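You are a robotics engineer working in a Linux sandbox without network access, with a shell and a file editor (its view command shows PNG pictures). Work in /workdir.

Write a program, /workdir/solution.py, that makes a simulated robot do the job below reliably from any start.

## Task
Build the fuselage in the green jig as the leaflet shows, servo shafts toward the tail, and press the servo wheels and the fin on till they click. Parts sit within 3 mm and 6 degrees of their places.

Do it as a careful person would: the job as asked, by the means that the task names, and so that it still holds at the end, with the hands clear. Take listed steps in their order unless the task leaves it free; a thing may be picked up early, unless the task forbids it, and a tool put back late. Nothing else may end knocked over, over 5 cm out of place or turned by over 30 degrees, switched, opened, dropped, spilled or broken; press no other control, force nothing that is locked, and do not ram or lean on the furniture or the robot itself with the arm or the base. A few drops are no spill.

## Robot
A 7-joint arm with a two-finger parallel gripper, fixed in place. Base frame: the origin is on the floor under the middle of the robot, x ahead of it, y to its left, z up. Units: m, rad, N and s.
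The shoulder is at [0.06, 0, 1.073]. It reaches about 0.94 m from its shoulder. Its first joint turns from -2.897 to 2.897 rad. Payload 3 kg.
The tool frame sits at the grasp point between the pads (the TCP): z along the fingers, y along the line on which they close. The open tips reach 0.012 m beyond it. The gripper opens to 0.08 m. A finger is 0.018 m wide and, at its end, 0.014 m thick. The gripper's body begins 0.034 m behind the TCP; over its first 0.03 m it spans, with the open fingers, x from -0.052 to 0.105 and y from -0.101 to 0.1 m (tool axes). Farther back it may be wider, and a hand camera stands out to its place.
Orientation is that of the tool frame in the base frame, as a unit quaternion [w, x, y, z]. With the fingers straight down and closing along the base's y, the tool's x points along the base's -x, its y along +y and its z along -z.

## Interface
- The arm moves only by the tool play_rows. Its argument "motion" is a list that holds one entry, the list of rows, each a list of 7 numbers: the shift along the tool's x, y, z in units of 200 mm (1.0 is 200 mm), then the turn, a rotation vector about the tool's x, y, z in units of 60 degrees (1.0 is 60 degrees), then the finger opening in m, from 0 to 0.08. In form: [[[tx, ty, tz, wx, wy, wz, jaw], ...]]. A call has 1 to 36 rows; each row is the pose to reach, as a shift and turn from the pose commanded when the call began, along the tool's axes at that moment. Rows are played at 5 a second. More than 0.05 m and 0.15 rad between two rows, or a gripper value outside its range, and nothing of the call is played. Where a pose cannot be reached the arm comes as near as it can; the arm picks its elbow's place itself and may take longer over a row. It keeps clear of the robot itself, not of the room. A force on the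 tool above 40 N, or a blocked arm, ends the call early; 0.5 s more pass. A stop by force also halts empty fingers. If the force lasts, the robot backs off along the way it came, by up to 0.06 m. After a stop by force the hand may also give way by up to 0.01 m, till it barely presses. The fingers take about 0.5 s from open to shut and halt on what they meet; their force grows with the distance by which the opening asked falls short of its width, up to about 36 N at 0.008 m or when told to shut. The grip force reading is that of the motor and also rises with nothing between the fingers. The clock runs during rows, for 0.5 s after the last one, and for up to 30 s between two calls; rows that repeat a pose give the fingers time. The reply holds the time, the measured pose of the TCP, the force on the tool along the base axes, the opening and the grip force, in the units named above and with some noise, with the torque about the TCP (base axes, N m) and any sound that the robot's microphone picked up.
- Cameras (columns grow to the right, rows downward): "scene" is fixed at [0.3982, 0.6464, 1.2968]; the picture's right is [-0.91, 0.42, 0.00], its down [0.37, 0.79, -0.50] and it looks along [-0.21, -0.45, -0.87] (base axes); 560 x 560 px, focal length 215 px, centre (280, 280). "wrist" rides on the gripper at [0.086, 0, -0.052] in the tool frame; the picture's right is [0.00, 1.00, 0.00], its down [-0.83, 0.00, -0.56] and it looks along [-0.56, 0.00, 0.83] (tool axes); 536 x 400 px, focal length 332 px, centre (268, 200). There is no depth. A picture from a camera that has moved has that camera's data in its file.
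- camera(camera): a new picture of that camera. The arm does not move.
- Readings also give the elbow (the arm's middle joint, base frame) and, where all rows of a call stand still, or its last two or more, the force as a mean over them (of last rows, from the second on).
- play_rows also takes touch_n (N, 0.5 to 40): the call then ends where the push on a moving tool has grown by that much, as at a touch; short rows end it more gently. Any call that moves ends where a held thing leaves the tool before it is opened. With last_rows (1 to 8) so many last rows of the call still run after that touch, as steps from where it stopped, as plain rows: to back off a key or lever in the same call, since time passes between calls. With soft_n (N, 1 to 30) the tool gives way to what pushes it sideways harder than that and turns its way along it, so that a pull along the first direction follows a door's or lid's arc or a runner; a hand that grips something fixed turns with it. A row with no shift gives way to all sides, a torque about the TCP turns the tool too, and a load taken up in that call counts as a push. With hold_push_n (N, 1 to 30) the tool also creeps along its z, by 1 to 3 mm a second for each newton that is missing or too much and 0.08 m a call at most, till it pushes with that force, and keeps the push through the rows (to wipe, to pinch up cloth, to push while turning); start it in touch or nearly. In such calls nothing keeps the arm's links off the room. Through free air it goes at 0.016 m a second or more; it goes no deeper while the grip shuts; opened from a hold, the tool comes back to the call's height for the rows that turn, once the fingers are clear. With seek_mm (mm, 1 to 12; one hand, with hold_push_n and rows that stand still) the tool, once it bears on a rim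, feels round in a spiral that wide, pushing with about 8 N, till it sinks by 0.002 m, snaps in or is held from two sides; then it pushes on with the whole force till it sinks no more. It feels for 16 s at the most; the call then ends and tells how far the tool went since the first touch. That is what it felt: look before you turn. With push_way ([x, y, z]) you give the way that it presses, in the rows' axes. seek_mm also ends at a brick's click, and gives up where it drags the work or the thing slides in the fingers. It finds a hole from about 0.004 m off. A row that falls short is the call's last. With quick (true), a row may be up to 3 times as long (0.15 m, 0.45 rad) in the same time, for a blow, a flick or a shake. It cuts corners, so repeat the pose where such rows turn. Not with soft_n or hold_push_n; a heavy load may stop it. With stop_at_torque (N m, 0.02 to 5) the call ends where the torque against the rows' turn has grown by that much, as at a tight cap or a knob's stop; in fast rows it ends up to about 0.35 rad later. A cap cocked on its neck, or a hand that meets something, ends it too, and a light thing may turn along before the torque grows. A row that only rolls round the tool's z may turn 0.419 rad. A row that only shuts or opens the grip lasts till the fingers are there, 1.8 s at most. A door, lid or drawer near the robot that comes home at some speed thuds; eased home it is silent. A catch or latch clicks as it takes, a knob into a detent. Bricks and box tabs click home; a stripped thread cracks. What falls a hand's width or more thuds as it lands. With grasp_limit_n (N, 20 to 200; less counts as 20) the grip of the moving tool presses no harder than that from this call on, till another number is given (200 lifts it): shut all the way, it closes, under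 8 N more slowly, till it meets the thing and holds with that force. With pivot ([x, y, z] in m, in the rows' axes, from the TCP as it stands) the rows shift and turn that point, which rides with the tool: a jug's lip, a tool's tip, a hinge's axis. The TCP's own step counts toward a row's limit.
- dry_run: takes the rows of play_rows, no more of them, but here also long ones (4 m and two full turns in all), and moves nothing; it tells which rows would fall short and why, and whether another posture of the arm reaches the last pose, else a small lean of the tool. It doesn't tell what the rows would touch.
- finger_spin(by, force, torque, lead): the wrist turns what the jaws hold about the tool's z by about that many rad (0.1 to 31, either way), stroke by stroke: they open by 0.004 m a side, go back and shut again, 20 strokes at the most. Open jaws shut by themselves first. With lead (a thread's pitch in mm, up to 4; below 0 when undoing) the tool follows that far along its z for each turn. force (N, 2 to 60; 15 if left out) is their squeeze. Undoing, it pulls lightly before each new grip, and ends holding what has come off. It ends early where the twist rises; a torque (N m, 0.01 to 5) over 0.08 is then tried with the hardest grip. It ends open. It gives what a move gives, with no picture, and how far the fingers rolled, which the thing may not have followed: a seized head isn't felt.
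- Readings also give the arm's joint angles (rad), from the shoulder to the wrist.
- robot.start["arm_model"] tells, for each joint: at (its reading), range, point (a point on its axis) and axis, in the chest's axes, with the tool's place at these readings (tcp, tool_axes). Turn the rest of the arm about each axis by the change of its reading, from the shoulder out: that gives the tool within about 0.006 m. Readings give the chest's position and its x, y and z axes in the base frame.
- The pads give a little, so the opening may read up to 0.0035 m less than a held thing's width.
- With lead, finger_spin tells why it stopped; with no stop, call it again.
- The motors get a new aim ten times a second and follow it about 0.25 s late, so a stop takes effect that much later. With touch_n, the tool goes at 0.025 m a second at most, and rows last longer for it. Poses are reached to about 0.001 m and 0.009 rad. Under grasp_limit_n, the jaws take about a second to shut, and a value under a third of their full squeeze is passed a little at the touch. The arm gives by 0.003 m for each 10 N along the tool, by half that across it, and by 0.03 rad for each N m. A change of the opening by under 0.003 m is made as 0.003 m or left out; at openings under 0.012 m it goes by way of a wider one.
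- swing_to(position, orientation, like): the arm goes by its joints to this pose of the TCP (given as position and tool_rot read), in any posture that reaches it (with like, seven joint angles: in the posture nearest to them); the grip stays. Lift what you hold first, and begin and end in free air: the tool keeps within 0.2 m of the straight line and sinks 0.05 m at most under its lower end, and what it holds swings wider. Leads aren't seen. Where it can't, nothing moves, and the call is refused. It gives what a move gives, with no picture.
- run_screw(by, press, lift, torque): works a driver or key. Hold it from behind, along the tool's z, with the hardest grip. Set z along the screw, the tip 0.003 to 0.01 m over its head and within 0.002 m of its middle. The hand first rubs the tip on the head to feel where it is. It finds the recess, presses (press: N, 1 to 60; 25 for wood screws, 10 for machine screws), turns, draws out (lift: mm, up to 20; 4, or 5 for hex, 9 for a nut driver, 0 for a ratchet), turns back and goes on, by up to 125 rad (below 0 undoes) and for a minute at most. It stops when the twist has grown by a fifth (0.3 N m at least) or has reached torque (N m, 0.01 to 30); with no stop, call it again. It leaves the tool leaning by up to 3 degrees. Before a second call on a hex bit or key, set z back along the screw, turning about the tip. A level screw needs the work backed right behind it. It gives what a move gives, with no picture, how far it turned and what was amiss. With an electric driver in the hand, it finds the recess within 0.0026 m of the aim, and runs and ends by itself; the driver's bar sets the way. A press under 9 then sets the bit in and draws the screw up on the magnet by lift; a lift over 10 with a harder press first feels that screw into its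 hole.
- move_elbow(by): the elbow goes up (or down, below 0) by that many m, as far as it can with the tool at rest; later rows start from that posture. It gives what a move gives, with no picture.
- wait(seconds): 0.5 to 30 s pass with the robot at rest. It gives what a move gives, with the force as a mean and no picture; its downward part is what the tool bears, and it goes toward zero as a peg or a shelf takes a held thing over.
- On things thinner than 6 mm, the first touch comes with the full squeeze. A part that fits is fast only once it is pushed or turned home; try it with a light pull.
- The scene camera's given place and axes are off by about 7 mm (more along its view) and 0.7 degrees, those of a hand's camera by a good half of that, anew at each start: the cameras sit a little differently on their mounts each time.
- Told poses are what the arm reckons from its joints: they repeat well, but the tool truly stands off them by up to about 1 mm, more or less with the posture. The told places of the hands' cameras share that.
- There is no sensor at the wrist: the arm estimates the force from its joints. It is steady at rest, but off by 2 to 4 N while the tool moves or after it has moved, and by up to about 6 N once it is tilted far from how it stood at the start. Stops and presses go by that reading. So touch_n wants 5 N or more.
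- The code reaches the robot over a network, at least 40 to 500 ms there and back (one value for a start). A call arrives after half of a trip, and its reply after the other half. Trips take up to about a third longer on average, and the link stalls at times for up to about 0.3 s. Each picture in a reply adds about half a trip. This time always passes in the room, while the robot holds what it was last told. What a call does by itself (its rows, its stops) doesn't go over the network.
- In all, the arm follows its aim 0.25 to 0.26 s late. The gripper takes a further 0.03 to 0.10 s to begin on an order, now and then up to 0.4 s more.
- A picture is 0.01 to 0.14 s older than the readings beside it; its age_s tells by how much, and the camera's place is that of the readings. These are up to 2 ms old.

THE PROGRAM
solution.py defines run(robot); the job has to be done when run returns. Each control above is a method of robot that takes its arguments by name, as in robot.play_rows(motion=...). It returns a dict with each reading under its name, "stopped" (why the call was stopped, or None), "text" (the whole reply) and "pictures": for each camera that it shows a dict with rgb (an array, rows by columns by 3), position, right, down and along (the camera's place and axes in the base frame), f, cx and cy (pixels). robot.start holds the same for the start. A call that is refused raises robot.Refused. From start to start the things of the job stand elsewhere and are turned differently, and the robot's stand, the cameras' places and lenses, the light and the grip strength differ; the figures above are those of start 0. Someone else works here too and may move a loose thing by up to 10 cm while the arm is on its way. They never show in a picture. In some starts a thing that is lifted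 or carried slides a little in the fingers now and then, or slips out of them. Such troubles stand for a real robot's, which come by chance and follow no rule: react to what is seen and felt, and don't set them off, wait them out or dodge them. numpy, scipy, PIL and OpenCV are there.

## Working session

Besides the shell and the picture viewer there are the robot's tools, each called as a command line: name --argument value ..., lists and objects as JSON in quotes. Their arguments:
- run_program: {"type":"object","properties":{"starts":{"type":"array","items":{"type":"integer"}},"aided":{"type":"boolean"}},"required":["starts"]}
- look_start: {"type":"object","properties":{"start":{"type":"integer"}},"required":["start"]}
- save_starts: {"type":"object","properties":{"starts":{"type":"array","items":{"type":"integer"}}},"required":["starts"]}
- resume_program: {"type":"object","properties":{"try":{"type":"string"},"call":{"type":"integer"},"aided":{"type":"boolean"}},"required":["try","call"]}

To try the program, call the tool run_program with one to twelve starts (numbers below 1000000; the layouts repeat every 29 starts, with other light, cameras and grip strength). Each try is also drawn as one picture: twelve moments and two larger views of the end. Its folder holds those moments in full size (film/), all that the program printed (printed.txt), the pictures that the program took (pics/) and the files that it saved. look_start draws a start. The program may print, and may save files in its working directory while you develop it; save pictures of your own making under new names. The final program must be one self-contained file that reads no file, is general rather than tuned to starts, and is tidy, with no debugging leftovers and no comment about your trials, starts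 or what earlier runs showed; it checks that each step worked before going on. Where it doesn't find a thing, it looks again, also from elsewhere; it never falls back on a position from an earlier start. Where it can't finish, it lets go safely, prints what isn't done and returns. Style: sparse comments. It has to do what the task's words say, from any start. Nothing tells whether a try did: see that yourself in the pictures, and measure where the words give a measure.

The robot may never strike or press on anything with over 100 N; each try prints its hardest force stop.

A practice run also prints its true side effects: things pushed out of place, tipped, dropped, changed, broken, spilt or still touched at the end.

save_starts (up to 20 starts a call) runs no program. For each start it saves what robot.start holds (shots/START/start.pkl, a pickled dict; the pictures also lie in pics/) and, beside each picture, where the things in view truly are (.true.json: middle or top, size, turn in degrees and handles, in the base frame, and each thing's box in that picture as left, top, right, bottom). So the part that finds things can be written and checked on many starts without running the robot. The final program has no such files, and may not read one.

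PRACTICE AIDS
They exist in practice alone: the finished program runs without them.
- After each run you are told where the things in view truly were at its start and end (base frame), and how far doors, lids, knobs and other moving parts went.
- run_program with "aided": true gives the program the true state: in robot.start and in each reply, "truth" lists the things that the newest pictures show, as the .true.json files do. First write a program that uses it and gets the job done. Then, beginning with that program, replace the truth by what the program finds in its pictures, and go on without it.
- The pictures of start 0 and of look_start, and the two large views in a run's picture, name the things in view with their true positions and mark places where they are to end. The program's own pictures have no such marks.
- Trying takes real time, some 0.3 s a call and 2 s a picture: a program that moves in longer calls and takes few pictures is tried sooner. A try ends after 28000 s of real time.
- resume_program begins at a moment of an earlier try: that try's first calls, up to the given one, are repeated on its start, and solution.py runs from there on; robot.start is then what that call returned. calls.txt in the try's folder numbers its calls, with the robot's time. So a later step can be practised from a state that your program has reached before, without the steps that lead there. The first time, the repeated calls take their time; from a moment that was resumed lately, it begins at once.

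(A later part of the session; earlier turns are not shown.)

```bash
cd /workdir && cat src/g_bench.py
```

```text
# ---------------------------------------------------------------- moving and looking

# target x and y, distance, azimuth from the robot's side, tilt
SURVEY = [(235, 0, 430, 0, 10), (0, -110, 340, -35, 25), (-40, 110, 380, 20, 15), (200, 150, 380, -20, 25),
          (230, -120, 330, 50, 8), (450, -100, 330, -55, 35), (600, -110, 330, 10, 5), (600, 120, 360, -25, 30),
          (430, 190, 380, 10, 20), (520, 0, 330, 60, 35), (150, 0, 330, 0, 45)]
REVIEW = [(70, 0, 240, -40, 35), (135, 0, 250, 0, 0), (200, 0, 230, 0, 35), (220, 0, 230, 60, 20), (440, 0, 250, -30, 35), (235, 0, 430, 0, 10)]
LEAFLET_GROUND = np.array([(x, y, min(270, (y - 170) * 1.8)) for x in range(-120, 500, 6) for y in range(170, 430, 6)])


def camera_toward(target, distance, azimuth, tilt):
    axes = turn(EZ, azimuth) @ turn(EY, tilt) @ pose(axes=np.array([-EY, -EX, -EZ]).T)
    return pose(target) @ axes @ shift(z=-distance)


def paths(start, goal, yaw, count=40):
    """Ways from one pose to another, straight and bowed, that turn about the vertical by roughly the yaw."""
    spin = math.atan2(goal[1, 1], goal[0, 1]) - math.atan2(start[1, 1], start[0, 1])
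    spin += 2 * math.pi * round((yaw - spin) / (2 * math.pi))
    tilt = rotvec(start[:3, :3].T @ rotation(-spin * EZ) @ goal[:3, :3])
    s = np.linspace(0, 1, count)[:, None]
    bows = [np.zeros(3), *(size * turn(EZ, a)[:3, 0] for size in (60, 140) for a in range(0, 360, 60))]
    for bow, (first, last) in itertools.product(bows, ((0, 1), (0, 0.55), (0.45, 1))):
        share = np.clip((s - first) / (last - first), 0, 1)
        path = np.tile(np.eye(4), (count, 1, 1))
        path[:, :3, :3] = (Rotation.from_rotvec(share * spin * EZ).as_matrix() @ start[:3, :3]
                           @ Rotation.from_rotvec(share * tilt).as_matrix())
        path[:, :3, 3] = start[:3, 3] + s * (goal - start)[:3, 3] + np.sin(math.pi * s) * bow
        yield path


class Bench:
    """What is known of the table, and the hand's moves over it, in the jig's frame."""

    def __init__(self, robot):
        self.arm = Arm(robot)
        self.parts = kit()
        pictures = robot.start['pictures']
        self.mount = inv(self.arm.pose) @ camera_pose(pictures['wrist'])
        self.jig, _ = spot_jig([View(p, camera_pose(p)) for p in pictures.values()])
        self.drift = np.eye(4)
        self.leaflet = None
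        self.failures, self.setbacks = [], 0
        self.held = self.hold = self.grasped = self.held_width = self.taken = None

    @property
    def tool(self):
        return self.drift @ inv(self.jig) @ self.arm.pose

    def told(self, T):
        """A pose as the arm has to be given it."""
        return self.jig @ inv(self.drift) @ T

    def known(self, *without):
        return [p for p in self.parts if p.pose is not None and p is not self.held and p not in without]

    def loose_bodies(self, *without):
        return [(LEAFLET, self.leaflet)] * (self.leaflet is not None) + [(p.shape, p.pose) for p in self.known(*without)]

    def bodies(self, *without):
        return [(FIXTURES, np.eye(4)), *self.loose_bodies(*without)]

    def room(self, *without, built=0):
        """The room as it is, or as it will be once so many parts are in their places."""
        due = [p for p in self.parts[:built] if not p.placed]
        clouds = [apply(T, shape.cloud) for shape, T in self.bodies(*without, *due)] + [p.cloud(p.goal) for p in due]
        return Room(clouds + [LEAFLET_GROUND] * (self.leaflet is None))

    def effort(self, tools):
        """How hard the arm finds each pose and the air above it. Poses like ones that have failed cost more."""
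        solve = self.arm.kinematics.solve
        q, effort = solve(self.told(tools))
        folded = np.isfinite(effort) & (q[:, 3] > 2.6)
        if folded.any():
            effort[folded] = np.maximum(effort[folded], solve(self.told(shift(z=100) @ tools[folded]))[1])
        for failed in self.failures:
            offset = np.abs(tools - failed)
            effort += 1.5 * ((offset[:, :3, 3].max(1) < 15) & (offset[:, :3, :3].max((1, 2)) < 0.3))
        return effort

    def outline(self):
        """Points on the hand and on what it holds, in the tool's frame."""
        held = [self.held.cloud(self.hold)[::4]] if self.held else []
        return np.vstack([PALM.cloud[::2], finger_points(self.arm.width)[::6], *held])

    def glide(self, goal, touch=10, pace=40):
        """A straight move that ends at a touch. Tells whether it got there."""
        done = self.arm.follow([self.told(goal)], pace, touch_n=touch)
        self.mind_grip()
        return done

    def mind_grip(self):
        if self.held and self.arm.width < max(self.held_width - 3, 0.5):
            part, self.held = self.held, None
            part.pose = self.tool @ self.hold
            part.pose[2, 3] -= max(self.room(part).gap([part.pose], part.shape.cloud, 0)[0], 0)
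            raise Trouble(f'the {part.name} slipped out of the fingers')

    def rise(self, height):
        if height > 0 and not self.glide(shift(z=height) @ self.tool, 20):
            raise Trouble(f'the hand is caught: {self.arm.stopped}')

    def travel(self, goal):
        """Goes to a pose through free air, by way of the table's middle if there is no nearer way."""
        if self.held and self.skim(goal) or self.cross(goal):
            return
        for T in (self.tool, goal):
            self.cross(pose((235, -20, 260), T[:3, :3]))
            if self.cross(goal):
                return
        raise Trouble('no free way for the arm')

    def skim(self, goal):
        """Carries the held part low, so that it has not far to fall. Tells whether there was such a way."""
        room, solve, load = self.room(), self.arm.kinematics.solve, self.held.cloud(self.hold)[::5]
        points, change = self.outline(), solve(self.told(goal)[None])[0][0] - self.arm.joints
        ways = []
        for path in paths(self.tool, goal, change[0] - change[6]):
            steps = np.linalg.norm(np.diff(place_all(path, load[::40]), axis=0), axis=2).max(1)
            spans = np.abs(np.subtract.outer(*[np.r_[0, steps.cumsum()]] * 2))
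            need = np.maximum(22 - room.gap(path, load, 12), 14 - room.gap(path, PALM.cloud[::2], 15))
            need = np.maximum(need, 14 - room.gap(path, finger_points(self.arm.width)[::6], 12))
            ends = path[[0, -1], 2, 3]
            path[:, 2, 3] = (path[:, 2, 3] + need - np.maximum(spans - 8, 0)).max(1)
            path[:, 2, 3] = np.maximum(path[:, 2, 3], (ends - spans[:, [0, -1]]).max(1))
            middles = place_all(path, load.mean(0)[None])[:, 0]
            brink = np.maximum(90 - np.minimum(middles[:, :2] - TABLE.low[:2], TABLE.high[:2] - middles[:, :2]).min(1), 0)
            if off_walls(path, points, 8).all():
                ways.append((steps @ (40 + middles[1:, 2] + 2 * brink[1:]), path))
        for _, path in sorted(ways, key=lambda way: way[0])[:12]:
            q, strain = solve(self.told(path))
            path = self.told(np.array([*path, goal]))
            if np.isfinite(strain).all() and np.abs(np.diff(q, axis=0)).max() < 0.5 and self.arm.reaches(path):
                path = dev_drop(self, path)  # dev
                done = self.arm.follow(path, touch_n=15)
                self.mind_grip()
                if not done:
                    raise Trouble(f'the {self.held.name} met something on its way')
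                return True
        log('no low way')  # dev
        return False

    def cross(self, goal):
        """Goes up, across by the joints, and down. Tells whether there was such a way."""
        room, points, kinematics = self.room(), self.outline(), self.arm.kinematics
        lifts = np.r_[0, 12, 24, 36:400:24]

        def above(T):
            poses = np.array([shift(z=h) @ T for h in lifts])
            q, strain = kinematics.solve(self.told(poses))
            return poses, q, np.flatnonzero(room.clear(poses, points) & np.isfinite(strain))

        def free(q0, q1):
            steps = np.linspace(q0, q1, 2 + int(np.abs(q1 - q0).max() / 0.03))
            return room.clear(inv(self.told(np.eye(4))) @ kinematics.forward(steps)[0][1:], points).all()

        ends, q_ends, good_ends = above(goal)
        for rises in range(4):
            _, q_starts, good_starts = above(self.tool)
            q_starts[0] = self.arm.joints
            pairs = sorted(itertools.product({0, *good_starts}, good_ends), key=lambda pair: (rises and pair[0] > 0, sum(pair)))
            up, down = next(((i, j) for i, j in pairs if free(q_starts[i], q_ends[j])), (None, None))
            if not up:
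                break
            self.rise(lifts[up] + 4 * (rises + 1))
        if up == 0:
            self.swing(self.told(ends[down]), q_ends[down])
            if down and not self.glide(goal):
                raise Trouble(f'something is in the way: {self.arm.stopped}')
        return up == 0

    def swing(self, goal, joints, splits=2):
        try:
            self.arm.swing(goal, joints)
        except self.arm.robot.Refused as refusal:
            log('refused', refusal)  # dev
            if not splits:
                raise Trouble('the arm cannot get there') from refusal
            halfway = (self.arm.joints + joints) / 2
            self.swing(self.arm.kinematics.forward(halfway[None])[0][0], halfway, splits - 1)
            self.swing(goal, joints, splits - 1)
        self.mind_grip()
        if self.arm.stopped:
            raise Trouble(f'the swing was stopped: {self.arm.stopped}')

    def aim_camera(self, marks, distance, azimuth, tilt, *without):
        """Brings the camera to a clear view of some points, about as asked. Returns the azimuth taken."""
        target = (marks.min(0) + marks.max(0)) / 2
        toward = apply(inv(self.jig), self.arm.kinematics.point[0]) - target
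        home = math.atan2(toward[1], toward[0]) / DEG
        changes = np.array(list(itertools.product((0, 40, 100), range(-105, 106, 15), (-20, -10, 0, 10, 25))))
        cameras = np.array([camera_toward(target, *(change + (distance, home + azimuth, tilt))) for change in changes])
        tools = cameras @ inv(self.mount)
        cost = (np.abs(changes) @ (1 / 100, 1 / 70, 1 / 25) + 3 * self.room(*without).hidden(marks, cameras[:, :3, 3])
                + self.effort(tools))
        cost[~self.room().clear(shift(z=-1) @ tools, self.outline())] = np.inf
        if not np.isfinite(cost.min()):
            raise Trouble('no place to look from')
        self.travel(tools[cost.argmin()])
        return azimuth + changes[cost.argmin(), 1]

    def fingers(self):
        return [(FINGERS[sign], inv(self.mount) @ shift(y=sign * self.arm.width / 2)) for sign in (-1, 1)]

    def shoot(self):
        self.arm.rest()
        return self.arm.pose, self.arm.picture()

    def register(self, tool, picture):
        """The view, with its camera set right by the fixtures that it shows."""
        camera = inv(self.jig) @ tool @ self.mount
        view = View(picture, camera, self.fingers())
        held = [(self.held.shape, camera @ inv(self.mount) @ self.hold)] if self.held else []
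        fit = Fit(FIXTURES, np.eye(4), [view], self.loose_bodies() + held, camera_prior(camera, 0.7, 0.12), (6, 4, 2.5))
        self.drift = inv(fit.pose)
        view.camera = self.drift @ camera
        log('drift', difference(camera, view.camera), fit.score, fit.samples)  # dev
        return view

    def look(self):
        return self.register(*self.shoot())

    def clues(self, views, *without):
        return [Clues(view, self.loose_bodies(*without)) for view in views]

    def tour(self, stations, turned=0):
        shots = []
        for x, y, distance, azimuth, tilt in stations:
            try:
                self.aim_camera(np.array([[x, y, 25.0]]), distance - 20, azimuth + turned, tilt)
                shots.append(self.shoot())
            except Trouble as trouble:
                log('tour', trouble)  # dev
                continue
        return shots

    def find_jig(self):
        """Finds the jig and the camera's true seat, and returns views of the whole table."""
        self.arm.set_jaw(80)
        self.rise(330 - self.tool[2, 3])
        for turned in (0, 40, -40):
            shots = self.tour(SURVEY[:1], turned)
            views = [View(picture, camera_pose(picture)) for _, picture in shots]
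            self.jig, _ = spot_jig([View(p, camera_pose(p)) for p in [self.arm.picture('scene')] * bool(turned)] + views)
            shots += self.tour(SURVEY[1:], turned)
            jig, mount, score = calibrate(shots, self.jig, self.mount, self.fingers())
            log('calibrated', score, difference(self.mount, mount))  # dev
            if score > 0.4:
                self.jig, self.mount = jig, mount
                return [self.register(*shot) for shot in shots]
        raise Trouble('the jig was not found')

    def take_stock(self, views):
        """Finds the leaflet and every part that is not in its place yet."""
        self.leaflet = spot_leaflet(views)
        clues = self.clues(views, *[p for p in self.parts if not p.placed])
        wanted = sorted([p for p in self.parts if not p.placed], key=lambda p: SEARCH_ORDER.index(p.name))
        last_seen = [p.home if p.pose is None else p.pose for p in wanted]
        for part in wanted:
            part.pose = None
        for part, hint in zip(wanted, last_seen):
            if self.find(part, clues, hint):
                for clue in clues:
                    clue.add([(part.shape, part.pose)])

    def find(self, part, clues, hint=None, sure=0.7):
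        """Looks for a part where it is expected, then all over the views."""
        others, room, best = self.bodies(part), self.room(part), None
        if hint is not None:
            best = settle(part.shape, [hint], clues, others, room)
        if best is None or best.quality < sure:
            best = search(part.shape, clues, others, room, [] if best is None else [best.pose])
        log('find', part.name, best.pose, best.edges, best.colours)  # dev
        if best.found:
            part.pose = part.tidy(best.pose)
            if part.labelled and label_upright(part.shape, part.pose, [c.view for c in clues], others) < -0.12 * part.pose[2, 2]:
                part.pose = part.tidy(part.pose @ turn(EY, 180))
            part.prior = adjoint(inv(best.pose) @ part.pose).T @ best.prior @ adjoint(inv(best.pose) @ part.pose)
        return best.found

    def inspect(self, part):
        """Measures a part from two near views, which it returns. Looks farther afield if it is gone."""
        for effort in range(5):
            if part.pose is not None:
                before, views, azimuth = part.pose, [], (-35, -75, 45, 5, 85)[(effort + self.setbacks) % 5]
                for tilt in (35, 0 if part.threaded() else 22):
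                    azimuth = self.aim_camera(part.marks(before), 160 + 0.35 * part.size, azimuth, tilt, part)
                    azimuth += 70 if azimuth < 0 else -70
                    views.append(self.look())
                found = self.find(part, self.clues(views, part), before, 0.7 if part.size > 70 else np.inf)
                note('inspect', self, views, part)  # dev
                moved = np.linalg.norm(apply(part.pose, part.shape.middle) - apply(before, part.shape.middle))
                if found and moved < 25:
                    return views
                if found:
                    continue
                x, y, _ = apply(before, part.shape.middle)
                views = [self.register(*shot) for shot in self.tour([(x, y, 340, a, 20) for a in (-70, 0, 70)])]
                if effort < 2 and self.find(part, self.clues(views, part)):
                    continue
            self.take_stock([self.register(*shot) for shot in self.tour(SURVEY, 30 * effort * (-1) ** effort)])
        raise Trouble(f'the {part.name} was not found')
```

```bash
cd /workdir && cat src/h_plan.py src/z_dev.py
```

```text
# ---------------------------------------------------------------- planning a move

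Hold = collections.namedtuple('Hold', 'grip twin cost opening rough')
Plan = collections.namedtuple('Plan', 'hold target opening cost')
REGRIP = 2.0
SLANTS = [(np.eye(4), 0)] + [(turn(axis, sign * angle), price) for angle, price in ((8, 0.5), (15, 1.2))
                             for axis in (EX, EY) for sign in (-1, 1)]


def upward(tool):
    """The direction nearest to straight up that runs along the pads."""
    return unit(EZ - tool[2, 1] * tool[:3, 1])


def grounded(part, attitude):
    """The part in this attitude, on the table at the origin."""
    return shift(*-apply(attitude, part.shape.middle)[:2], -part.cloud(attitude)[:, 2].min()) @ attitude


def tightness(room, part, poses, tools, widths):
    """For each of a part's poses and each tool on it: how tight it is there (inf: no room), and the opening.

    The poses differ in place and heading only.
    """
    own, first, placed = Room([part.cloud(poses[0])]), poses[0] @ tools, poses[:, None] @ tools
    lean = np.arccos(np.clip(-first[:, 2, 2], -1, 1)) / DEG
    fine = (lean < 62) & (np.abs(first[:, 2, 1]) < 0.7)
    fine[fine] = own.gap(first[fine], PALM.corners, 4) > 2
    fine[fine] = own.gap(first[fine], PALM.cloud, 4) > 2
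    fine = np.tile(fine, (len(poses), 1))
    for points in (PALM.corners, PALM.cloud):
        fine[fine] = room.gap(placed[fine], points, 4) > 2
    costs, openings = np.full(fine.shape, np.inf), np.zeros(fine.shape)
    below = np.zeros(fine.shape)
    for width in set(widths[fine.any(0)]):
        rest = fine & (widths == width)
        below[rest] = room.gap(placed[rest], finger_points(width), 0)
        rest &= below > 0.1
        for play, margin, price in ((7, 4, 0), (11, 2, 0.2), (7, 1, 0.4), (4.5, 1, 0.6), (3, 1, 1.2), (21, 2, 0.5)):
            opening = np.clip(width + 2 * play, 12, 80)
            free = rest.any(0)
            free[free] = own.gap(first[free], finger_points(opening - 3), 0) > 0
            fits = rest & free
            fits[fits] = room.gap(placed[fits], finger_points(opening), margin) > 0.1
            costs[fits], openings[fits] = price, opening
            rest &= ~fits
    return costs + (lean / 35) ** 2 + 0.4 * (below < 2), openings


class Planner:
    """Finds grips for one part among all else that is on the bench."""

    def __init__(self, bench, part, *ignored, built=0):
        self.bench, self.part = bench, part
        self.room = bench.room(part, *ignored, built=built)
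        self.later = bench.room(part, *ignored, built=bench.parts.index(part))

    def rate(self, poses, grips, twin=np.eye(4), room=None):
        """For the part at each pose and each grip on it: how awkward it is (inf: impossible), and the opening."""
        bench, room, poses = self.bench, room or self.room, np.asarray(poses)
        tools = twin @ np.array([g.tool for g in grips])
        costs, openings = tightness(room, self.part, poses, tools, np.array([g.width for g in grips]))
        fine = np.isfinite(costs)
        if fine.any():
            hands = (poses[:, None] @ tools)[fine]
            marks = place_all(poses, self.part.marks(np.eye(4)))[np.nonzero(fine)[0]]
            costs[fine] += (bench.effort(hands) + room.hidden(marks, (hands @ bench.mount)[:, :3, 3] + 25 * EZ)
                            + np.where(off_walls(hands, PALM.corners, 16), 0, np.inf))
        return costs, openings

    def holds(self, grips, axis=EZ, skew=0):
        """The ways to take the part from where it lies.

        With a skew the pads meet it at that angle and turn it roughly square as they shut.
        """
        part = self.part
        spin, found = turn(axis @ part.pose[:3, :3], skew), []
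        for twin in part.twins if grips else ():
            pads = place_all(twin @ np.array([g.tool for g in grips]), 5 * EZ[None])[:, 0]
            twins = np.tile(spin @ twin, (len(grips), 1, 1))
            twins[:, :3, 3] += pads - pads @ spin[:3, :3].T
            (costs,), (openings,) = self.rate([part.pose], grips, twins)
            if skew and axis[2]:
                costs[self.room.gap(part.pose @ twins, part.shape.cloud[::7], 0) < -1.5] = np.inf
            found += [Hold(grip, T, cost + grip.cost + (skew / 22) ** 2 + bool(skew), opening, bool(skew))
                      for grip, T, cost, opening in zip(grips, twins, costs, openings) if np.isfinite(cost)]
        return found

    def all_holds(self):
        part = self.part
        holds = self.holds(part.grips)
        if min((hold.cost for hold in holds), default=np.inf) < 3:
            return holds
        if part.size < 90 and part.axis is None:
            holds += [hold for skew in (-40, -28, -15, 15, 28, 40) for hold in self.holds(part.grips, EZ, skew)]
        for k in (0, 1) if part.name in BOXY else ():
            slope = math.asin(np.clip(part.pose[2, k], -1, 1)) / DEG
            if 3 < abs(slope) < 25:
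                across = [grip for grip in part.grips if abs(grip.tool[k, 1]) > 0.9]
                holds += self.holds(across, unit(np.cross(EZ, part.pose[:3, k])), slope)
        return holds

    def best(self, holds, targets, onward=0.0):
        """The cheapest plan with one of these holds and one of these targets."""
        if not len(holds) or not len(targets):
            return None
        costs, openings = self.rate(targets, [hold.grip for hold in holds])
        costs = costs + [hold.cost for hold in holds] + np.reshape(onward, (-1, 1))
        i, j = np.unravel_index(costs.argmin(), costs.shape)
        return Plan(holds[j], targets[i], openings[i, j], costs[i, j]) if np.isfinite(costs[i, j]) else None

    def final_costs(self, room=None):
        """Per grip: the cost of putting the part in its place with it."""
        barred = [0 if self.part.way(g) is not None else np.inf for g in self.part.grips]
        return self.rate([self.part.goal], self.part.grips, room=room)[0][0] + barred

    def direct(self):
        grips = [g for g, cost in zip(self.part.grips, self.final_costs()) if np.isfinite(cost)]
        return self.best(self.holds(grips), [self.part.goal])

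    def home_is_free(self):
        part = self.part
        loose = Room([other.cloud() for other in self.bench.known(part)])
        if part.home is None or part is not self.bench.held and max(apart(part.pose, part.home)) < 5:
            return False
        return loose.gap([part.home], part.shape.cloud, 3)[0] > 0

    def outlook(self):
        """Works back from the goal over a bare table.

        Gives the ways to lay the part down, as (pose let go, pose at rest, cost per grip from there on),
        and per grip the cost of the rest of the way once it is held.
        """
        part, bare = self.part, Room([np.zeros((1, 3))])
        tools, widths = np.array([g.tool for g in part.grips]), np.array([g.width for g in part.grips])
        prices = np.array([g.cost for g in part.grips])

        def cost(T):
            return tightness(bare, part, T[None], tools, widths)[0][0]

        rests = [grounded(part, face) for face in part.faces]
        taking = [np.min([cost(T @ twin) for twin in part.twins], 0) + prices for T in rests]
        slants = SLANTS if len(part.faces) > 2 else SLANTS[:1]
        laying = [(T, k, cost(T) + price) for k, face in enumerate(part.faces) for slant, price in slants
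                  for T in [grounded(part, slant @ face)]]
        final = self.final_costs(self.later)
        if self.home_is_free():
            racked = self.rate([part.home], part.grips)[0][0]
            final = np.minimum(final, racked + REGRIP + (racked + prices + final).min())
        ahead = final
        for _ in range(3):
            worth = [REGRIP + (costs + ahead).min() for costs in taking]
            ahead = np.min([final, *(costs + worth[k] for _, k, costs in laying)], 0)
        return [(T, rests[k], costs + worth[k]) for T, k, costs in laying], ahead

    def onward(self, poses, ahead, most=16):
        """Per pose at rest: the cost of taking the part from there to its goal when its turn comes."""
        part, bare, costs = self.part, Room([np.zeros((1, 3))]), []
        grips = [g for g, cost in zip(part.grips, ahead) if np.isfinite(cost)]
        rest = np.array([g.cost for g in grips]) + ahead[np.isfinite(ahead)]
        for twin in part.twins[:4] if grips else ():
            free = tightness(bare, part, poses[:1] @ twin, np.array([g.tool for g in grips]), np.array([g.width for g in grips]))
            picks = varied(grips, free[0][0] + rest, most if len(poses) > 1 else 200)
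            if picks:
                costs.append((self.rate(poses, [grips[k] for k in picks], twin, self.later)[0] + rest[picks]).min(1))
        return REGRIP + np.min(costs or [np.full(len(poses), np.inf)], 0)

    def spots(self, lying, tools, count=60):
        """Places on bare table for the part as it lies at the origin, where one of the tools fits; the best first."""
        footprint = self.part.cloud(lying)[::len(self.part.shape.cloud) // 100] * (1, 1, 0)
        places = np.array([shift(x, y) for x in range(-170, 680, 15) for y in range(-230, 330, 15)])
        places = (places[:, None] @ np.array([turn(EZ, yaw) for yaw in range(0, 360, 30)])).reshape(-1, 4, 4)
        for points in (footprint[::12], footprint):
            spread = place_all(places, points)[..., :2]
            on_table = ((spread > TABLE.low[:2] + 30) & (spread < TABLE.high[:2] - 30)).all((1, 2))
            places = places[on_table & (self.room.gap(places, points, 8) >= 0)]
        hands = (places[:, None] @ lying @ tools).reshape(-1, 4, 4)
        fits = (self.room.gap(hands, PALM.corners, 4) > 2) & off_walls(hands, PALM.corners, 16)
        places = places[fits.reshape(len(places), len(tools)).any(1)]
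        reach = np.linalg.norm(self.bench.told(places)[:, :2, 3] - self.bench.arm.kinematics.point[0, :2], axis=1)
        cost = ((reach - 550) / 200) ** 2 + sum(self.room.gap(places, footprint, margin) < 0 for margin in (16, 30))
        due = next(p for p in self.bench.parts if not p.placed)
        if due is not self.part and due.pose is not None:
            cost += 3 * (np.linalg.norm(places[:, :2, 3] - due.pose[:2, 3], axis=1) < 130 + self.part.size / 2)
        picks = np.argsort(cost + RANDOM.random(len(places)))[:count]
        return places[picks], cost[picks] / 3

    def parking(self, holds):
        """The best plan that lays the part in its rack or on free ground, so that it can be taken on from there."""
        part, plans = self.part, []
        layings, ahead = self.outlook()
        if self.home_is_free():
            plans.append(self.best(holds, [part.home], self.onward(part.home[None], ahead)))
        index = [part.grips.index(hold.grip) for hold in holds]
        taking = np.array([hold.cost for hold in holds])
        layings = sorted([(T, rest, taking + costs[index]) for T, rest, costs in layings], key=lambda way: min(way[2], default=0))
        for T, rest, costs in layings[:4]:
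            mine = [holds[k] for k in varied([hold.grip for hold in holds], costs, 16)]
            if mine and costs.min() < min((plan.cost for plan in filter(None, plans)), default=np.inf) - 1:
                places, crowding = self.spots(T, np.array([hold.grip.tool for hold in mine[:6]]))
                if len(places):
                    slant = apart(pose(axes=T[:3, :3]), pose(axes=rest[:3, :3]))[1] / 13
                    plans.append(self.best(mine, places @ T, self.onward(places @ rest, ahead) + crowding + slant))
        return min(filter(None, plans), key=lambda plan: plan.cost, default=None)

    def staging(self):
        return self.parking(self.all_holds())


def varied(grips, costs, most):
    """The indices of the cheapest grips that are not much alike."""
    picks = []
    for k in np.argsort(costs)[:np.isfinite(costs).sum()]:
        tool = grips[k].tool
        if all(np.abs(tool - grips[j].tool)[:3, 3].max() > 8 or np.abs(tool - grips[j].tool)[:3, :3].max() > 0.12 for j in picks):
            picks.append(k)
        if len(picks) == most:
            break
    return picks
import os, pickle, time, glob, traceback
_ST = {'robot': None, 'pics': 0, 't0': time.time(), 'on': False}
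def _fmt(a):
    if isinstance(a, np.ndarray) and a.shape == (4, 4):
        return '(%.1f %.1f %.1f|%.1f %.1f %.1f)' % (*a[:3, 3], *Rotation.from_matrix(a[:3, :3]).as_euler('ZYX', degrees=True))
    if isinstance(a, np.ndarray) and a.shape == (6,):
        return '[%.1f %.1f %.1f|%.1f %.1f %.1f]' % (*a[:3], *a[3:] / DEG)
    if isinstance(a, np.ndarray): return str(a.round(1).tolist())
    if isinstance(a, (float, np.floating)): return '%.2f' % a
    if isinstance(a, tuple): return '(' + ' '.join(map(_fmt, a)) + ')'
    return str(a).replace('\n', ' / ')
def log(*a):
    if _ST['on']:
        with open('log.txt', 'a') as f: f.write('%d %s\n' % (_ST['robot'].calls, ' '.join(map(_fmt, a))))
def note(label, bench, views, part):
    if not _ST['on']: return
    rec = dict(label=label, call=_ST['robot'].calls, part=bench.parts.index(part), leaflet=bench.leaflet, mount=bench.mount, jig=bench.jig,
               poses=[p.pose for p in bench.parts], hold=bench.hold if bench.held else None, grasped=getattr(bench, 'grasped', None), tool=bench.tool,
               views=[(cv2.imencode('.png', v.rgb)[1], v.f, v.centre, v.camera, [T for s, T in v.hand]) for v in views])
    with open('notes.pkl', 'ab') as f: pickle.dump(rec, f)
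class _Spy:
    def __init__(s, robot): s.r, s.calls, s.start, s.Refused, s.clock, s.truth = robot, 0, robot.start, robot.Refused, 0, None
    def __getattr__(s, name):
        def call(**k):
            s.calls += 1
            r = getattr(s.r, name)(**k); s.clock = r.get('clock', s.clock)
            if r.get('truth') is not None:
                with open('truth.pkl', 'ab') as f: pickle.dump((s.calls, r['truth']), f)
            why = (r.get('stopped') or '').split(':', 1)[-1].split(';')[0].strip()
            why = 'TOUCH' if 'as much as was asked' in why else why[:70]
            if why or r.get('heard'): log('!!', name, why, r.get('heard') or '')
            return r
        return call
def checkpoint(b, part):
    b.arm.rest()
    r = _ST['robot']
    log('=====', b.parts.index(part), part.name, 'clock', r.clock, 'cpu', time.process_time(), 'real', time.time() - _ST['t0'])
    st = dict(calls=r.calls, clock=r.clock, pos=b.arm.pose, kin=dict(b.arm.kinematics.__dict__), jaw=b.arm.jaw,
              bench={k: getattr(b, k) for k in ('mount', 'jig', 'drift', 'leaflet')}, parts=[(p.pose, p.placed) for p in b.parts], clicked=[p.clicked for p in b.parts])
    pickle.dump(st, open('state%04d.pkl' % r.calls, 'wb'))
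    if os.path.exists('/workdir/STOP') and eval(open('/workdir/STOP').read(), dict(i=b.parts.index(part), c=r.calls)): raise _Stop
_RNG = np.random.default_rng(os.getpid())
def dev_drop(b, path):
    if not os.path.exists('/workdir/DROP') or not _ST['on']: return path
    i = b.parts.index(b.held); n = _ST.setdefault('drops', {}).get(i, 0)
    if _RNG.random() >= eval(open('/workdir/DROP').read(), dict(i=i, n=n)): return path
    _ST['drops'][i] = n + 1
    k = int(_RNG.random() ** 1.5 * (len(path) - 1)) + 1
    b.arm.follow(path[:k], touch_n=15); b.mind_grip()
    log('DROP', b.held.name, b.tool @ b.hold, 'from', b.held.cloud(b.tool @ b.hold)[:, 2].min())
    b.arm.set_jaw(b.arm.width + 5); b.arm.rest(); b.arm.set_jaw(0); b.mind_grip()
    return path[k:]
class _Stop(BaseException): pass
def restore(robot):
    spy = _ST['robot'] = _Spy(robot); _ST['on'] = True
    if robot.start.get('clock', 0) < 1: return Builder(spy)
    for f in sorted(glob.glob('/workdir/runs/*/state*.pkl'))[::-1]:
        st = pickle.load(open(f, 'rb'))
        if abs(st['clock'] - robot.start['clock']) < 1.0 and np.abs(st['pos'][:3, 3] - np.array(robot.start['position']) * 1000).max() < 0.35: break
    else: raise RuntimeError('no state')
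    b = Builder.__new__(Builder); b.arm = Arm.__new__(Arm); b.arm.robot = spy; spy.calls = st['calls']
    b.arm.kinematics = Kinematics.__new__(Kinematics); b.arm.kinematics.__dict__.update(st['kin']); b.arm.snaps = 0; b.arm.read(robot.start); b.arm.jaw = st['jaw']
    b.__dict__.update(st['bench']); b.parts = kit(); b.held = b.hold = None; b.failures, b.setbacks = [], 0
    for p, (T, placed) in zip(b.parts, st['parts']): p.pose, p.placed = T, placed
    for p, c in zip(b.parts, st.get('clicked', [p.placed for p in b.parts])): p.clicked = c
    return b
def dev_build(b):
    if b.leaflet is None: b.take_stock(b.find_jig())
    try: m = b.build(); log('RESULT', [p.name for p in m]); print('RESULT', [p.name for p in m])
    except _Stop: pass
    return True
```

```bash
cd /workdir && cat src/i_build.py
```

```text
# ---------------------------------------------------------------- building

SQUARING = ((252, 68), (39, 63))
BODY = (*FORMERS, 'side', 'servo plate', 'servo', 'servo wheel')
NEEDS_SQUARE = ('boom', 'servo plate', 'dowel', 'hatch')


def in_hand(shape, tool, grasped, clues, others):
    """Where a held shape is, and whether it has slid since it was grasped."""
    def sighting(T, sink=0.3, pitch=0.4):
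        return Sighting(shape, T, clues, others, tool_prior(inv(tool) @ T, (0.3, 0.6, sink), (0.5, pitch, 0.5)), (6, 4, 2.5))

    def slides(pitches):
        poses = np.array([shift(*-drop * upward(tool)) @ tool @ turn(EY, pitch) @ grasped
                          for drop in np.arange(-6, 30) for pitch in pitches])
        return poses[np.argsort(-Scorer(shape, clues, 0.7, 1500)(poses))[:4]]

    firm = sighting(tool @ grasped)
    slid = max((sighting(T, 1) for T in slides([0])), key=lambda s: s.quality)
    log('  firm', firm.edges, firm.colours, 'slid', slid.edges, slid.colours, apart(firm.pose, slid.pose)[0])  # dev
    if slid.edges > firm.edges + 0.1 and slid.colours > firm.colours - 0.1:
        firm = slid
    if firm.edges < 0.35:
        slid = max((sighting(T, 1, 2) for T in slides(range(-45, 46, 3))), key=lambda s: s.quality)
        log('  pivot', slid.edges, slid.colours, apart(firm.pose, slid.pose))  # dev
        if slid.edges > firm.edges + 0.2:
            firm = slid
    return firm.pose, max(apart(tool @ grasped, firm.pose)) > 2


class Fitting:
    """The last few centimetres of the held part's way home."""

    def __init__(self, bench, way):
        self.bench, self.arm, self.part, self.way = bench, bench.arm, bench.held, way
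        # A dowel that comes in low jams in its hole; one that comes in high does not.
        self.high = 0.6 * EZ * (self.part.axis == 1)
        tree, self.bases = cKDTree(self.part.cloud(self.part.goal)), {}
        for base in bench.parts:
            if base.placed and base.name in self.part.rests_on:
                points = base.shape.cloud[tree.query(base.cloud(base.goal))[0] < 3]
                if len(points):
                    self.bases[base] = points.mean(0)

    def offsets(self):
        """How far the parts that hold this one are off their goals, where they hold it."""
        return np.array([apply(b.pose, p) - apply(b.goal, p) for b, p in self.bases.items()] or [np.zeros(3)])

    def short_of(self, distance):
        return shift(*self.offsets().mean(0) + self.high - distance * self.way) @ self.part.goal @ inv(self.bench.hold)

    def missing(self):
        return self.way @ (self.short_of(0) - self.bench.tool)[:3, 3]

    def line_up(self):
        bench, travel = self.bench, self.part.travel
        for looks in range(5):
            if bench.sight(self.bases):
                bench.glide(shift(z=15) @ self.short_of(travel + 9))
            elif not bench.glide(self.short_of(travel + (2 if looks else 9))):
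                bench.rise(15)
            elif looks:
                log('lined up', difference(self.short_of(travel + 2), bench.tool))  # dev
                return
        raise Trouble(f'the {self.part.name} cannot be lined up')

    def push(self, distance, force=9, pace=1.2):
        path = [self.short_of(d) for d in (self.missing() - 0.8, distance)]
        if self.arm.follow([self.bench.told(T) for T in path], pace, touch_n=force) and self.missing() > distance + 0.8:
            self.bench.glide(shift(*self.way * (distance - self.missing())) @ self.bench.tool, 20)
        self.bench.mind_grip()
        log('pushed', self.missing(), self.arm.force, difference(self.short_of(0), self.bench.tool))  # dev

    def bear_down(self, force, **options):
        way = list(map(float, self.way @ self.bench.tool[:3, :3]))
        aim = self.arm.pose if options else self.bench.told(self.short_of(self.missing()))
        self.arm.play([aim] * 5, hold_push_n=force, push_way=way, **options)
        self.bench.mind_grip()
        log('bore', force, options, self.missing(), self.arm.force, difference(self.short_of(0), self.bench.tool))  # dev

    def lower(self):
        short = 2.3 if self.part.clicks else 1.5
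        self.push(-2.7)
        if self.missing() > short:
            self.bench.sight()
        if self.missing() > short:
            self.bear_down(10 if self.part.clicks else 12, seek_mm=3)
            self.bear_down(3)
        return self.missing() <= max(short, min(self.part.travel - 5, 5))

    def press(self):
        """Pushes harder and harder till the part clicks, then eases off."""
        snaps, forces = self.arm.snaps, []
        down = self.lower()
        for force in (15, 20, 25, 30, 30) if down else ():
            if self.arm.snaps == snaps:
                self.bear_down(force)
                forces.append(force)
        for force in [*forces[-3::-2], 4]:
            self.bear_down(force)
        self.part.clicked = self.arm.snaps > snaps
        return down or self.part.clicked

    def thread(self):
        """Goes a little way into each hole and looks whether that has pushed the sides along."""
        for before, after in ((None, 68), (23, 10)):
            if before:
                self.push(before, pace=3)
                self.bench.sight(self.bases)
            earlier = self.offsets()
            self.push(after)
            self.bench.sight(self.bases, 2.5)
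            log('threaded', self.offsets() - earlier)  # dev
            if ((self.offsets() - earlier) @ self.way).max() > 3:
                return False
        self.push(self.offsets().mean(0) @ self.way)
        return self.missing() < 3

    def back_off(self):
        self.bench.glide(shift(*-self.way * (self.part.travel + 12 - self.missing())) @ self.bench.tool, 25)


class Handler(Bench):
    """Takes hold of parts, and puts them in or down."""

    def feel_down(self, goal, beyond, way=-EZ):
        """The slow end of a move that may end on something. Tells whether it did."""
        return not self.glide(shift(*beyond * way) @ goal, 7 if beyond else 10, 2)

    def grasp(self, part, hold, views):
        self.arm.set_jaw(hold.opening)
        grasp, width = part.pose @ hold.twin @ hold.grip.tool, hold.grip.width
        self.failures.append(grasp)
        self.travel(shift(*30 * upward(grasp)) @ grasp)
        view, others = self.look(), self.bodies(part)
        now = Sighting(part.shape, part.pose, self.clues([view], part), others, stiffness(0.7, 1))
        log('pre-grasp', now.edges, now.colours, difference(part.pose, now.pose))  # dev
        if now.quality < 0.35 and not np.allclose(part.doubted, grasp[:3, 3], atol=6):
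            note('moved', self, [view], part)  # dev
            part.doubted = self.failures.pop()[:3, 3]
            raise Trouble(f'the {part.name} has moved')
        part.pose = Fit(part.shape, part.pose, [*views, view], others, part.prior + stiffness(2, 2), (4, 2.5)).pose
        note('pre-grasp', self, [view], part)  # dev
        grasp = part.pose @ hold.twin @ hold.grip.tool
        up = upward(grasp)
        room = self.room(part)
        low = max(room.gap([grasp], finger_points(jaw), 0)[0] for jaw in (width, hold.opening)) < 2
        if not self.glide(shift(*18 * up) @ grasp):
            raise Trouble(f'the hand met something by the {part.name}')
        touched = self.feel_down(grasp, 5 * low, -up)
        high = up @ (self.tool - grasp)[:3, 3]
        log('down', low, touched, self.tool[2, 3], self.arm.force, difference(self.tool, grasp))  # dev
        if high > 2.5:
            raise Trouble(f'the fingers met something by the {part.name}')
        if touched or low:
            self.glide(shift(*max(0.9, -high - 1.2) * up) @ self.tool, 20)
        x, _, z, _, pitch, _ = difference(self.tool, grasp)
        self.arm.set_jaw(0)
        self.arm.rest()
        log('gripped', self.arm.width, width, self.arm.force, difference(self.tool, grasp))  # dev
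        if not max(width - 4, 0.7) < self.arm.width < width + (6 if hold.rough else 1.5):
            self.arm.set_jaw(hold.opening)
            raise Trouble(f'the grip on the {part.name} failed')
        self.failures.pop()
        self.held, self.held_width = part, self.arm.width
        self.hold = self.grasped = pose((x, 0, z), rotation(pitch * EY)) @ inv(hold.grip.tool)
        self.taken = Plan(hold, self.tool @ self.hold, hold.opening, 0)

    def sight(self, bases=(), play=0.5):
        """Measures the held part in the hand, and those that it is to rest on. Tells whether it slid."""
        part, view = self.held, self.look()
        tool = self.tool
        part.pose, slid = in_hand(part.shape, tool, self.grasped, self.clues([view]), self.bodies())
        log('in hand', slid, adjoint(self.hold) @ difference(tool @ self.grasped, part.pose))  # dev
        self.hold = inv(tool) @ part.pose
        if slid:
            self.grasped = self.hold
        for base in bases:
            others = self.bodies(base) + [(part.shape, part.pose)]
            fit = Fit(base.shape, base.pose, [view], others, stiffness((0.5, play, 0.2), (0.6 * play, 0.3, 0.3)), (8 * play, 2.5))
            base.pose = fit.pose
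            log('base', base.name, fit.score, difference(base.goal, base.pose))  # dev
        note('sight', self, [view], part)  # dev
        return slid

    def seat(self, plan):
        part = self.held
        fitting = Fitting(self, part.way(plan.hold.grip))
        insert = fitting.press if part.clicks else fitting.thread if part.axis == 1 else fitting.lower
        self.failures.append(fitting.short_of(0))
        self.travel(shift(z=13) @ fitting.short_of(part.travel + 9))
        for _ in range(3):
            fitting.line_up()
            if insert():
                self.failures.pop()
                self.centre()
                return self.release(plan.opening)
            fitting.back_off()
        raise Trouble(f'the {part.name} does not go in')

    def centre(self):
        """Takes up the play that the held part, and all that it sits in, has in the jig."""
        for _ in range(2):
            middle = self.held.shape.middle
            off = (apply(self.held.goal, middle) - apply(self.tool @ self.hold, middle)) * (1, 1, 0)
            log('centre', off)  # dev
            if np.linalg.norm(off) < 1 or not self.glide(shift(*off) @ self.tool, 8, 1):
                return

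    def release(self, opening):
        self.held.pose, self.held = self.tool @ self.hold, None
        self.arm.set_jaw(opening)
        self.rise(30)

    def set_down(self, plan):
        part = self.held
        self.failures.append(plan.target @ inv(self.hold))
        self.travel(shift(z=25) @ plan.target @ inv(self.hold))
        self.failures.pop()
        self.sight()
        self.glide(shift(z=15) @ plan.target @ inv(self.hold))
        self.feel_down(plan.target @ inv(self.hold), 5)
        log('set down', difference(plan.target, self.tool @ self.hold))  # dev
        self.release(plan.opening)
        part.pose = levelled(part.shape, part.pose)

    def let_go(self):
        """Frees the hand after a step that went wrong. What it holds is parked, or put back where it was."""
        for attempt in range(3):
            try:
                if self.held:
                    self.set_down(attempt < 2 and Planner(self, self.held).parking([self.taken.hold]) or self.taken)
                if self.arm.width < 1:
                    self.arm.set_jaw(12)
                return self.rise(30 * (self.tool[2, 3] < 110))
            except Exception as trouble:
                log('TROUBLE again', trouble)  # dev
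                print('Setback:', trouble)
        if self.held:
            self.arm.follow([self.told(shift(z=-self.tool[2, 3]) @ self.tool)], 3, touch_n=7)
            self.release(self.held_width + 14)

    def upright_tool(self, position, yaws):
        """The easiest pose with the fingers down at a place."""
        tools = np.array([shift(*position) @ turn(EZ, yaw) @ DOWN for yaw in yaws])
        return tools[(self.effort(tools) + 9 * (self.room().gap(tools, PALM.cloud, 4) < 2)).argmin()]

    def thumb(self, part):
        """Presses a part that has not clicked yet with the shut fingertips."""
        cloud = part.cloud()
        top = cloud[cloud[:, 2] > cloud[:, 2].max() - 1].mean(0)
        tool = self.upright_tool(top + TIP * EZ, range(0, 360, 45))
        self.arm.set_jaw(0)
        self.travel(shift(z=8) @ tool)
        self.feel_down(tool, 4)
        snaps = self.arm.snaps
        for force in (15, 20, 25, 30, 30):
            if self.arm.snaps == snaps:
                self.arm.play([self.told(shift(z=self.tool[2, 3] - tool[2, 3]) @ tool)] * 5, hold_push_n=force)
        self.arm.follow([self.told(shift(z=40) @ self.tool)], 8)
        part.clicked = self.arm.snaps > snaps

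    def square(self):
        """Shuts the jaws to the fuselage's width at both ends, which stands its sides up and centres it."""
        for x, z in SQUARING:
            tool = self.upright_tool((x, 0, z), (0, 180))
            self.arm.set_jaw(80)
            self.travel(shift(z=35) @ tool)
            self.look()
            for y in (0, 2.5, -2.5):
                self.glide(shift(0, y, 20) @ tool)
                if self.glide(shift(y=y) @ tool, 7, 2):
                    for left, jaw in enumerate((76, 72.5, 69, 65.5), -3):
                        self.arm.set_jaw(jaw)
                        if y:
                            self.glide(shift(y=-y * left / 3) @ tool, 10, 1)
                    log('squared', x, y, self.arm.width, self.arm.force)  # dev
                    break
            self.arm.set_jaw(80)
            self.rise(35)
        for part in self.parts:
            if part.placed and part.name in BODY:
                x, _, z = apply(part.pose, part.shape.middle) - apply(part.goal, part.shape.middle)
                part.pose = shift(x, 0, z) @ part.goal


class Builder(Handler):
    """Takes the parts one by one and puts them in their places."""

    def remeasure(self, part, views):
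        """Finds a part near its place, trying the ways in which it has play. Tells whether it is seen."""
        if part.axis == 1:
            views = [view for view in views if np.abs(view.camera[:2, 3] - part.goal[:2, 3]).max() < 70] or views
        clues, others = best_views(self.clues(views, part), part.shape, part.pose), self.bodies(part)
        guesses = [part.pose] + [shift(y=y) @ part.goal for y in (range(-9, 10, 3) if part.axis == 1 else (-2.5, 0, 2.5))]
        if part.name == 'side':
            guesses += [T @ turn(EX, -4 * np.sign(part.goal[1, 3])) for T in guesses[1:]]
        seen = max((Sighting(part.shape, T, clues, others, stiffness(1.5, 2)) for T in guesses), key=lambda s: s.quality)
        part.pose = part.tidy(seen.pose)
        log('check', part.name, seen.edges, seen.colours, difference(part.goal, part.pose))  # dev
        return seen.found

    def check(self, part):
        """Tells whether the part is seen in its place."""
        views = [self.look()]
        self.aim_camera(part.marks(part.goal), 160 + 0.35 * part.size, 0, 0 if part.axis == 1 else 40, part)
        views.append(self.look())
        found = self.remeasure(part, views)
        note('check', self, views, part)  # dev
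        return found and part.within(2.2, 4.5)

    def nudge(self, part, views):
        """Shifts a part that sits a little off, without lifting it."""
        hold = min(Planner(self, part).holds(part.grips), key=lambda h: h.cost, default=None)
        if hold is None:
            raise Trouble(f'the {part.name} cannot be gripped')
        self.grasp(part, hold, views)
        self.centre()
        self.release(hold.opening)

    def carry(self, part, plan, views):
        """Takes the part to the plan's target, which is its place or one on the way there."""
        home = np.allclose(plan.target, part.goal)
        log('plan' if home else 'aside', part.name, plan.target, plan.hold.grip.tool, plan.hold.grip.width, plan.hold.opening, plan.opening, plan.hold.rough, plan.cost)  # dev
        threaded = part.threaded()
        self.grasp(part, plan.hold, views)
        if threaded:
            Fitting(self, -np.sign(self.tool[1, 3]) * EY).back_off()
        self.rise(25)
        if home:
            self.seat(plan)
            part.placed = self.check(part) and part.clicked == part.clicks
        else:
            self.set_down(plan)

    def move_aside(self, part):
        views = self.inspect(part)
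        plan = Planner(self, part).staging()
        return self.carry(part, plan, views) if plan else self.make_room(part)

    def make_room(self, part):
        """Moves the nearest loose thing that keeps the hand from the part."""
        tree = cKDTree(part.cloud()[:, :2])
        distances = {other: tree.query(other.cloud()[::9, :2])[0].min() for other in self.known(part) if not other.placed}
        for other in sorted(distances, key=distances.get)[:4]:
            planner = Planner(self, part, other)
            if distances[other] < 110 and (planner.direct() or planner.staging()) and Planner(self, other).staging():
                return self.move_aside(other)
        raise Trouble(f'the {part.name} cannot be gripped')

    def in_the_way(self, part):
        """The loose parts that lie on this one, or where an earlier part has to go."""
        below, blockers = Room([part.cloud()]), []
        for other in self.known(part):
            points = other.cloud()[::3]
            under = below.height(points, 1)
            covers = (under > 0).sum() > 3 and np.median((points[:, 2] - under)[under > 0]) > 0
            sites = [p.cloud(p.goal) for p in self.parts[:self.parts.index(other)] if not p.placed]
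            high = [(site, points[points[:, 2] > site[:, 2].min() - 4]) for site in sites]
            if not other.placed and (covers or any(
                    (cKDTree(site[:, :2]).query(mine[:, :2])[0] < 6).any() for site, mine in high)):
                blockers.append(other)
        return blockers

    def shut_in(self, part):
        """The loose parts that the hand gets at now, but not once this one is in its place."""
        site, later = cKDTree(part.cloud(part.goal)[:, :2]), self.parts.index(part) + 1
        near = [p for p in self.known(part) if not p.placed and site.query(p.cloud()[::9, :2])[0].min() < 90]
        return [p for p in near if not Planner(self, p, built=later).all_holds() and Planner(self, p).staging()]

    def advance(self, part):
        """One step toward having the part in its place."""
        blockers = part.pose is not None and self.in_the_way(part) or self.shut_in(part)
        if blockers:
            return self.move_aside(max(blockers, key=lambda p: p.cloud()[:, 2].min()))
        views = self.inspect(part)
        if part.seated():
            if part.clicks and not part.clicked:
                self.thumb(part)
            elif part.within(2.2, 5):
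                part.placed = True
            else:
                self.nudge(part, views)
            return
        planner = Planner(self, part)
        plan = planner.direct()
        misfit = part.error()[0] < 25 and part.name in NEEDS_SQUARE
        if plan is None or plan.cost > 7 or misfit:
            detour = planner.staging()
            plan = detour if detour and (plan is None or misfit or detour.cost < plan.cost - 1) else plan
        if plan is None:
            return self.make_room(part)
        if part.name in NEEDS_SQUARE and np.allclose(plan.target, part.goal) and not misfit:
            self.square()
        self.carry(part, plan, views)

    def attempt(self, step, *arguments):
        """Runs a step, and frees the hand if it goes wrong. Tells whether it worked."""
        try:
            step(*arguments)
            return True
        except Exception as trouble:
            log('TROUBLE', trouble, '' if isinstance(trouble, Trouble) else traceback.format_exc())  # dev
            print('Setback:', trouble)
            self.setbacks += 1
            self.let_go()
            return False

    def place(self, part):
        self.setbacks = 0
        for _ in range(16):
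            if part.placed or self.setbacks > 6:
                break
            checkpoint(self, part)  # dev
            self.attempt(self.advance, part)
        return part.placed

    def review(self):
        """Looks over the whole fuselage and returns the parts that are out of place."""
        views = [self.register(*shot) for shot in self.tour(REVIEW)]
        for part in self.parts:
            self.remeasure(part, views)
        note('review', self, views, part)  # dev
        return [part for part in self.parts if not part.within(2.2, 4.5)]

    def build(self):
        """Builds the fuselage, and returns the parts that are not in their places."""
        if not all(self.place(part) for part in self.parts):
            return [part for part in self.parts if not part.placed]
        checkpoint(self, self.parts[-1])  # dev
        for _ in range(3):
            astray = self.review()
            log('astray', [p.name for p in astray])  # dev
            if not astray:
                return []
            if any(part.name in BODY for part in astray):
                self.attempt(self.square)
            for part in astray:
                if part.name in ('dowel', 'hatch', 'fin', 'tailplane'):
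                    part.placed = False
                    self.place(part)
        return [part for part in self.review() if not part.within(3, 6)]


def run(robot):
    builder = restore(robot) or Builder(robot)  # dev
    if dev_build(builder): return  # dev
    try:
        builder.take_stock(builder.find_jig())
        missing = builder.build()
    except Exception as trouble:
        print('Stopped:', trouble)
        missing = [part for part in builder.parts if not part.placed]
        builder.let_go()
    print('Not done: ' + ', '.join(part.name for part in missing) if missing else 'The fuselage is built.')
```

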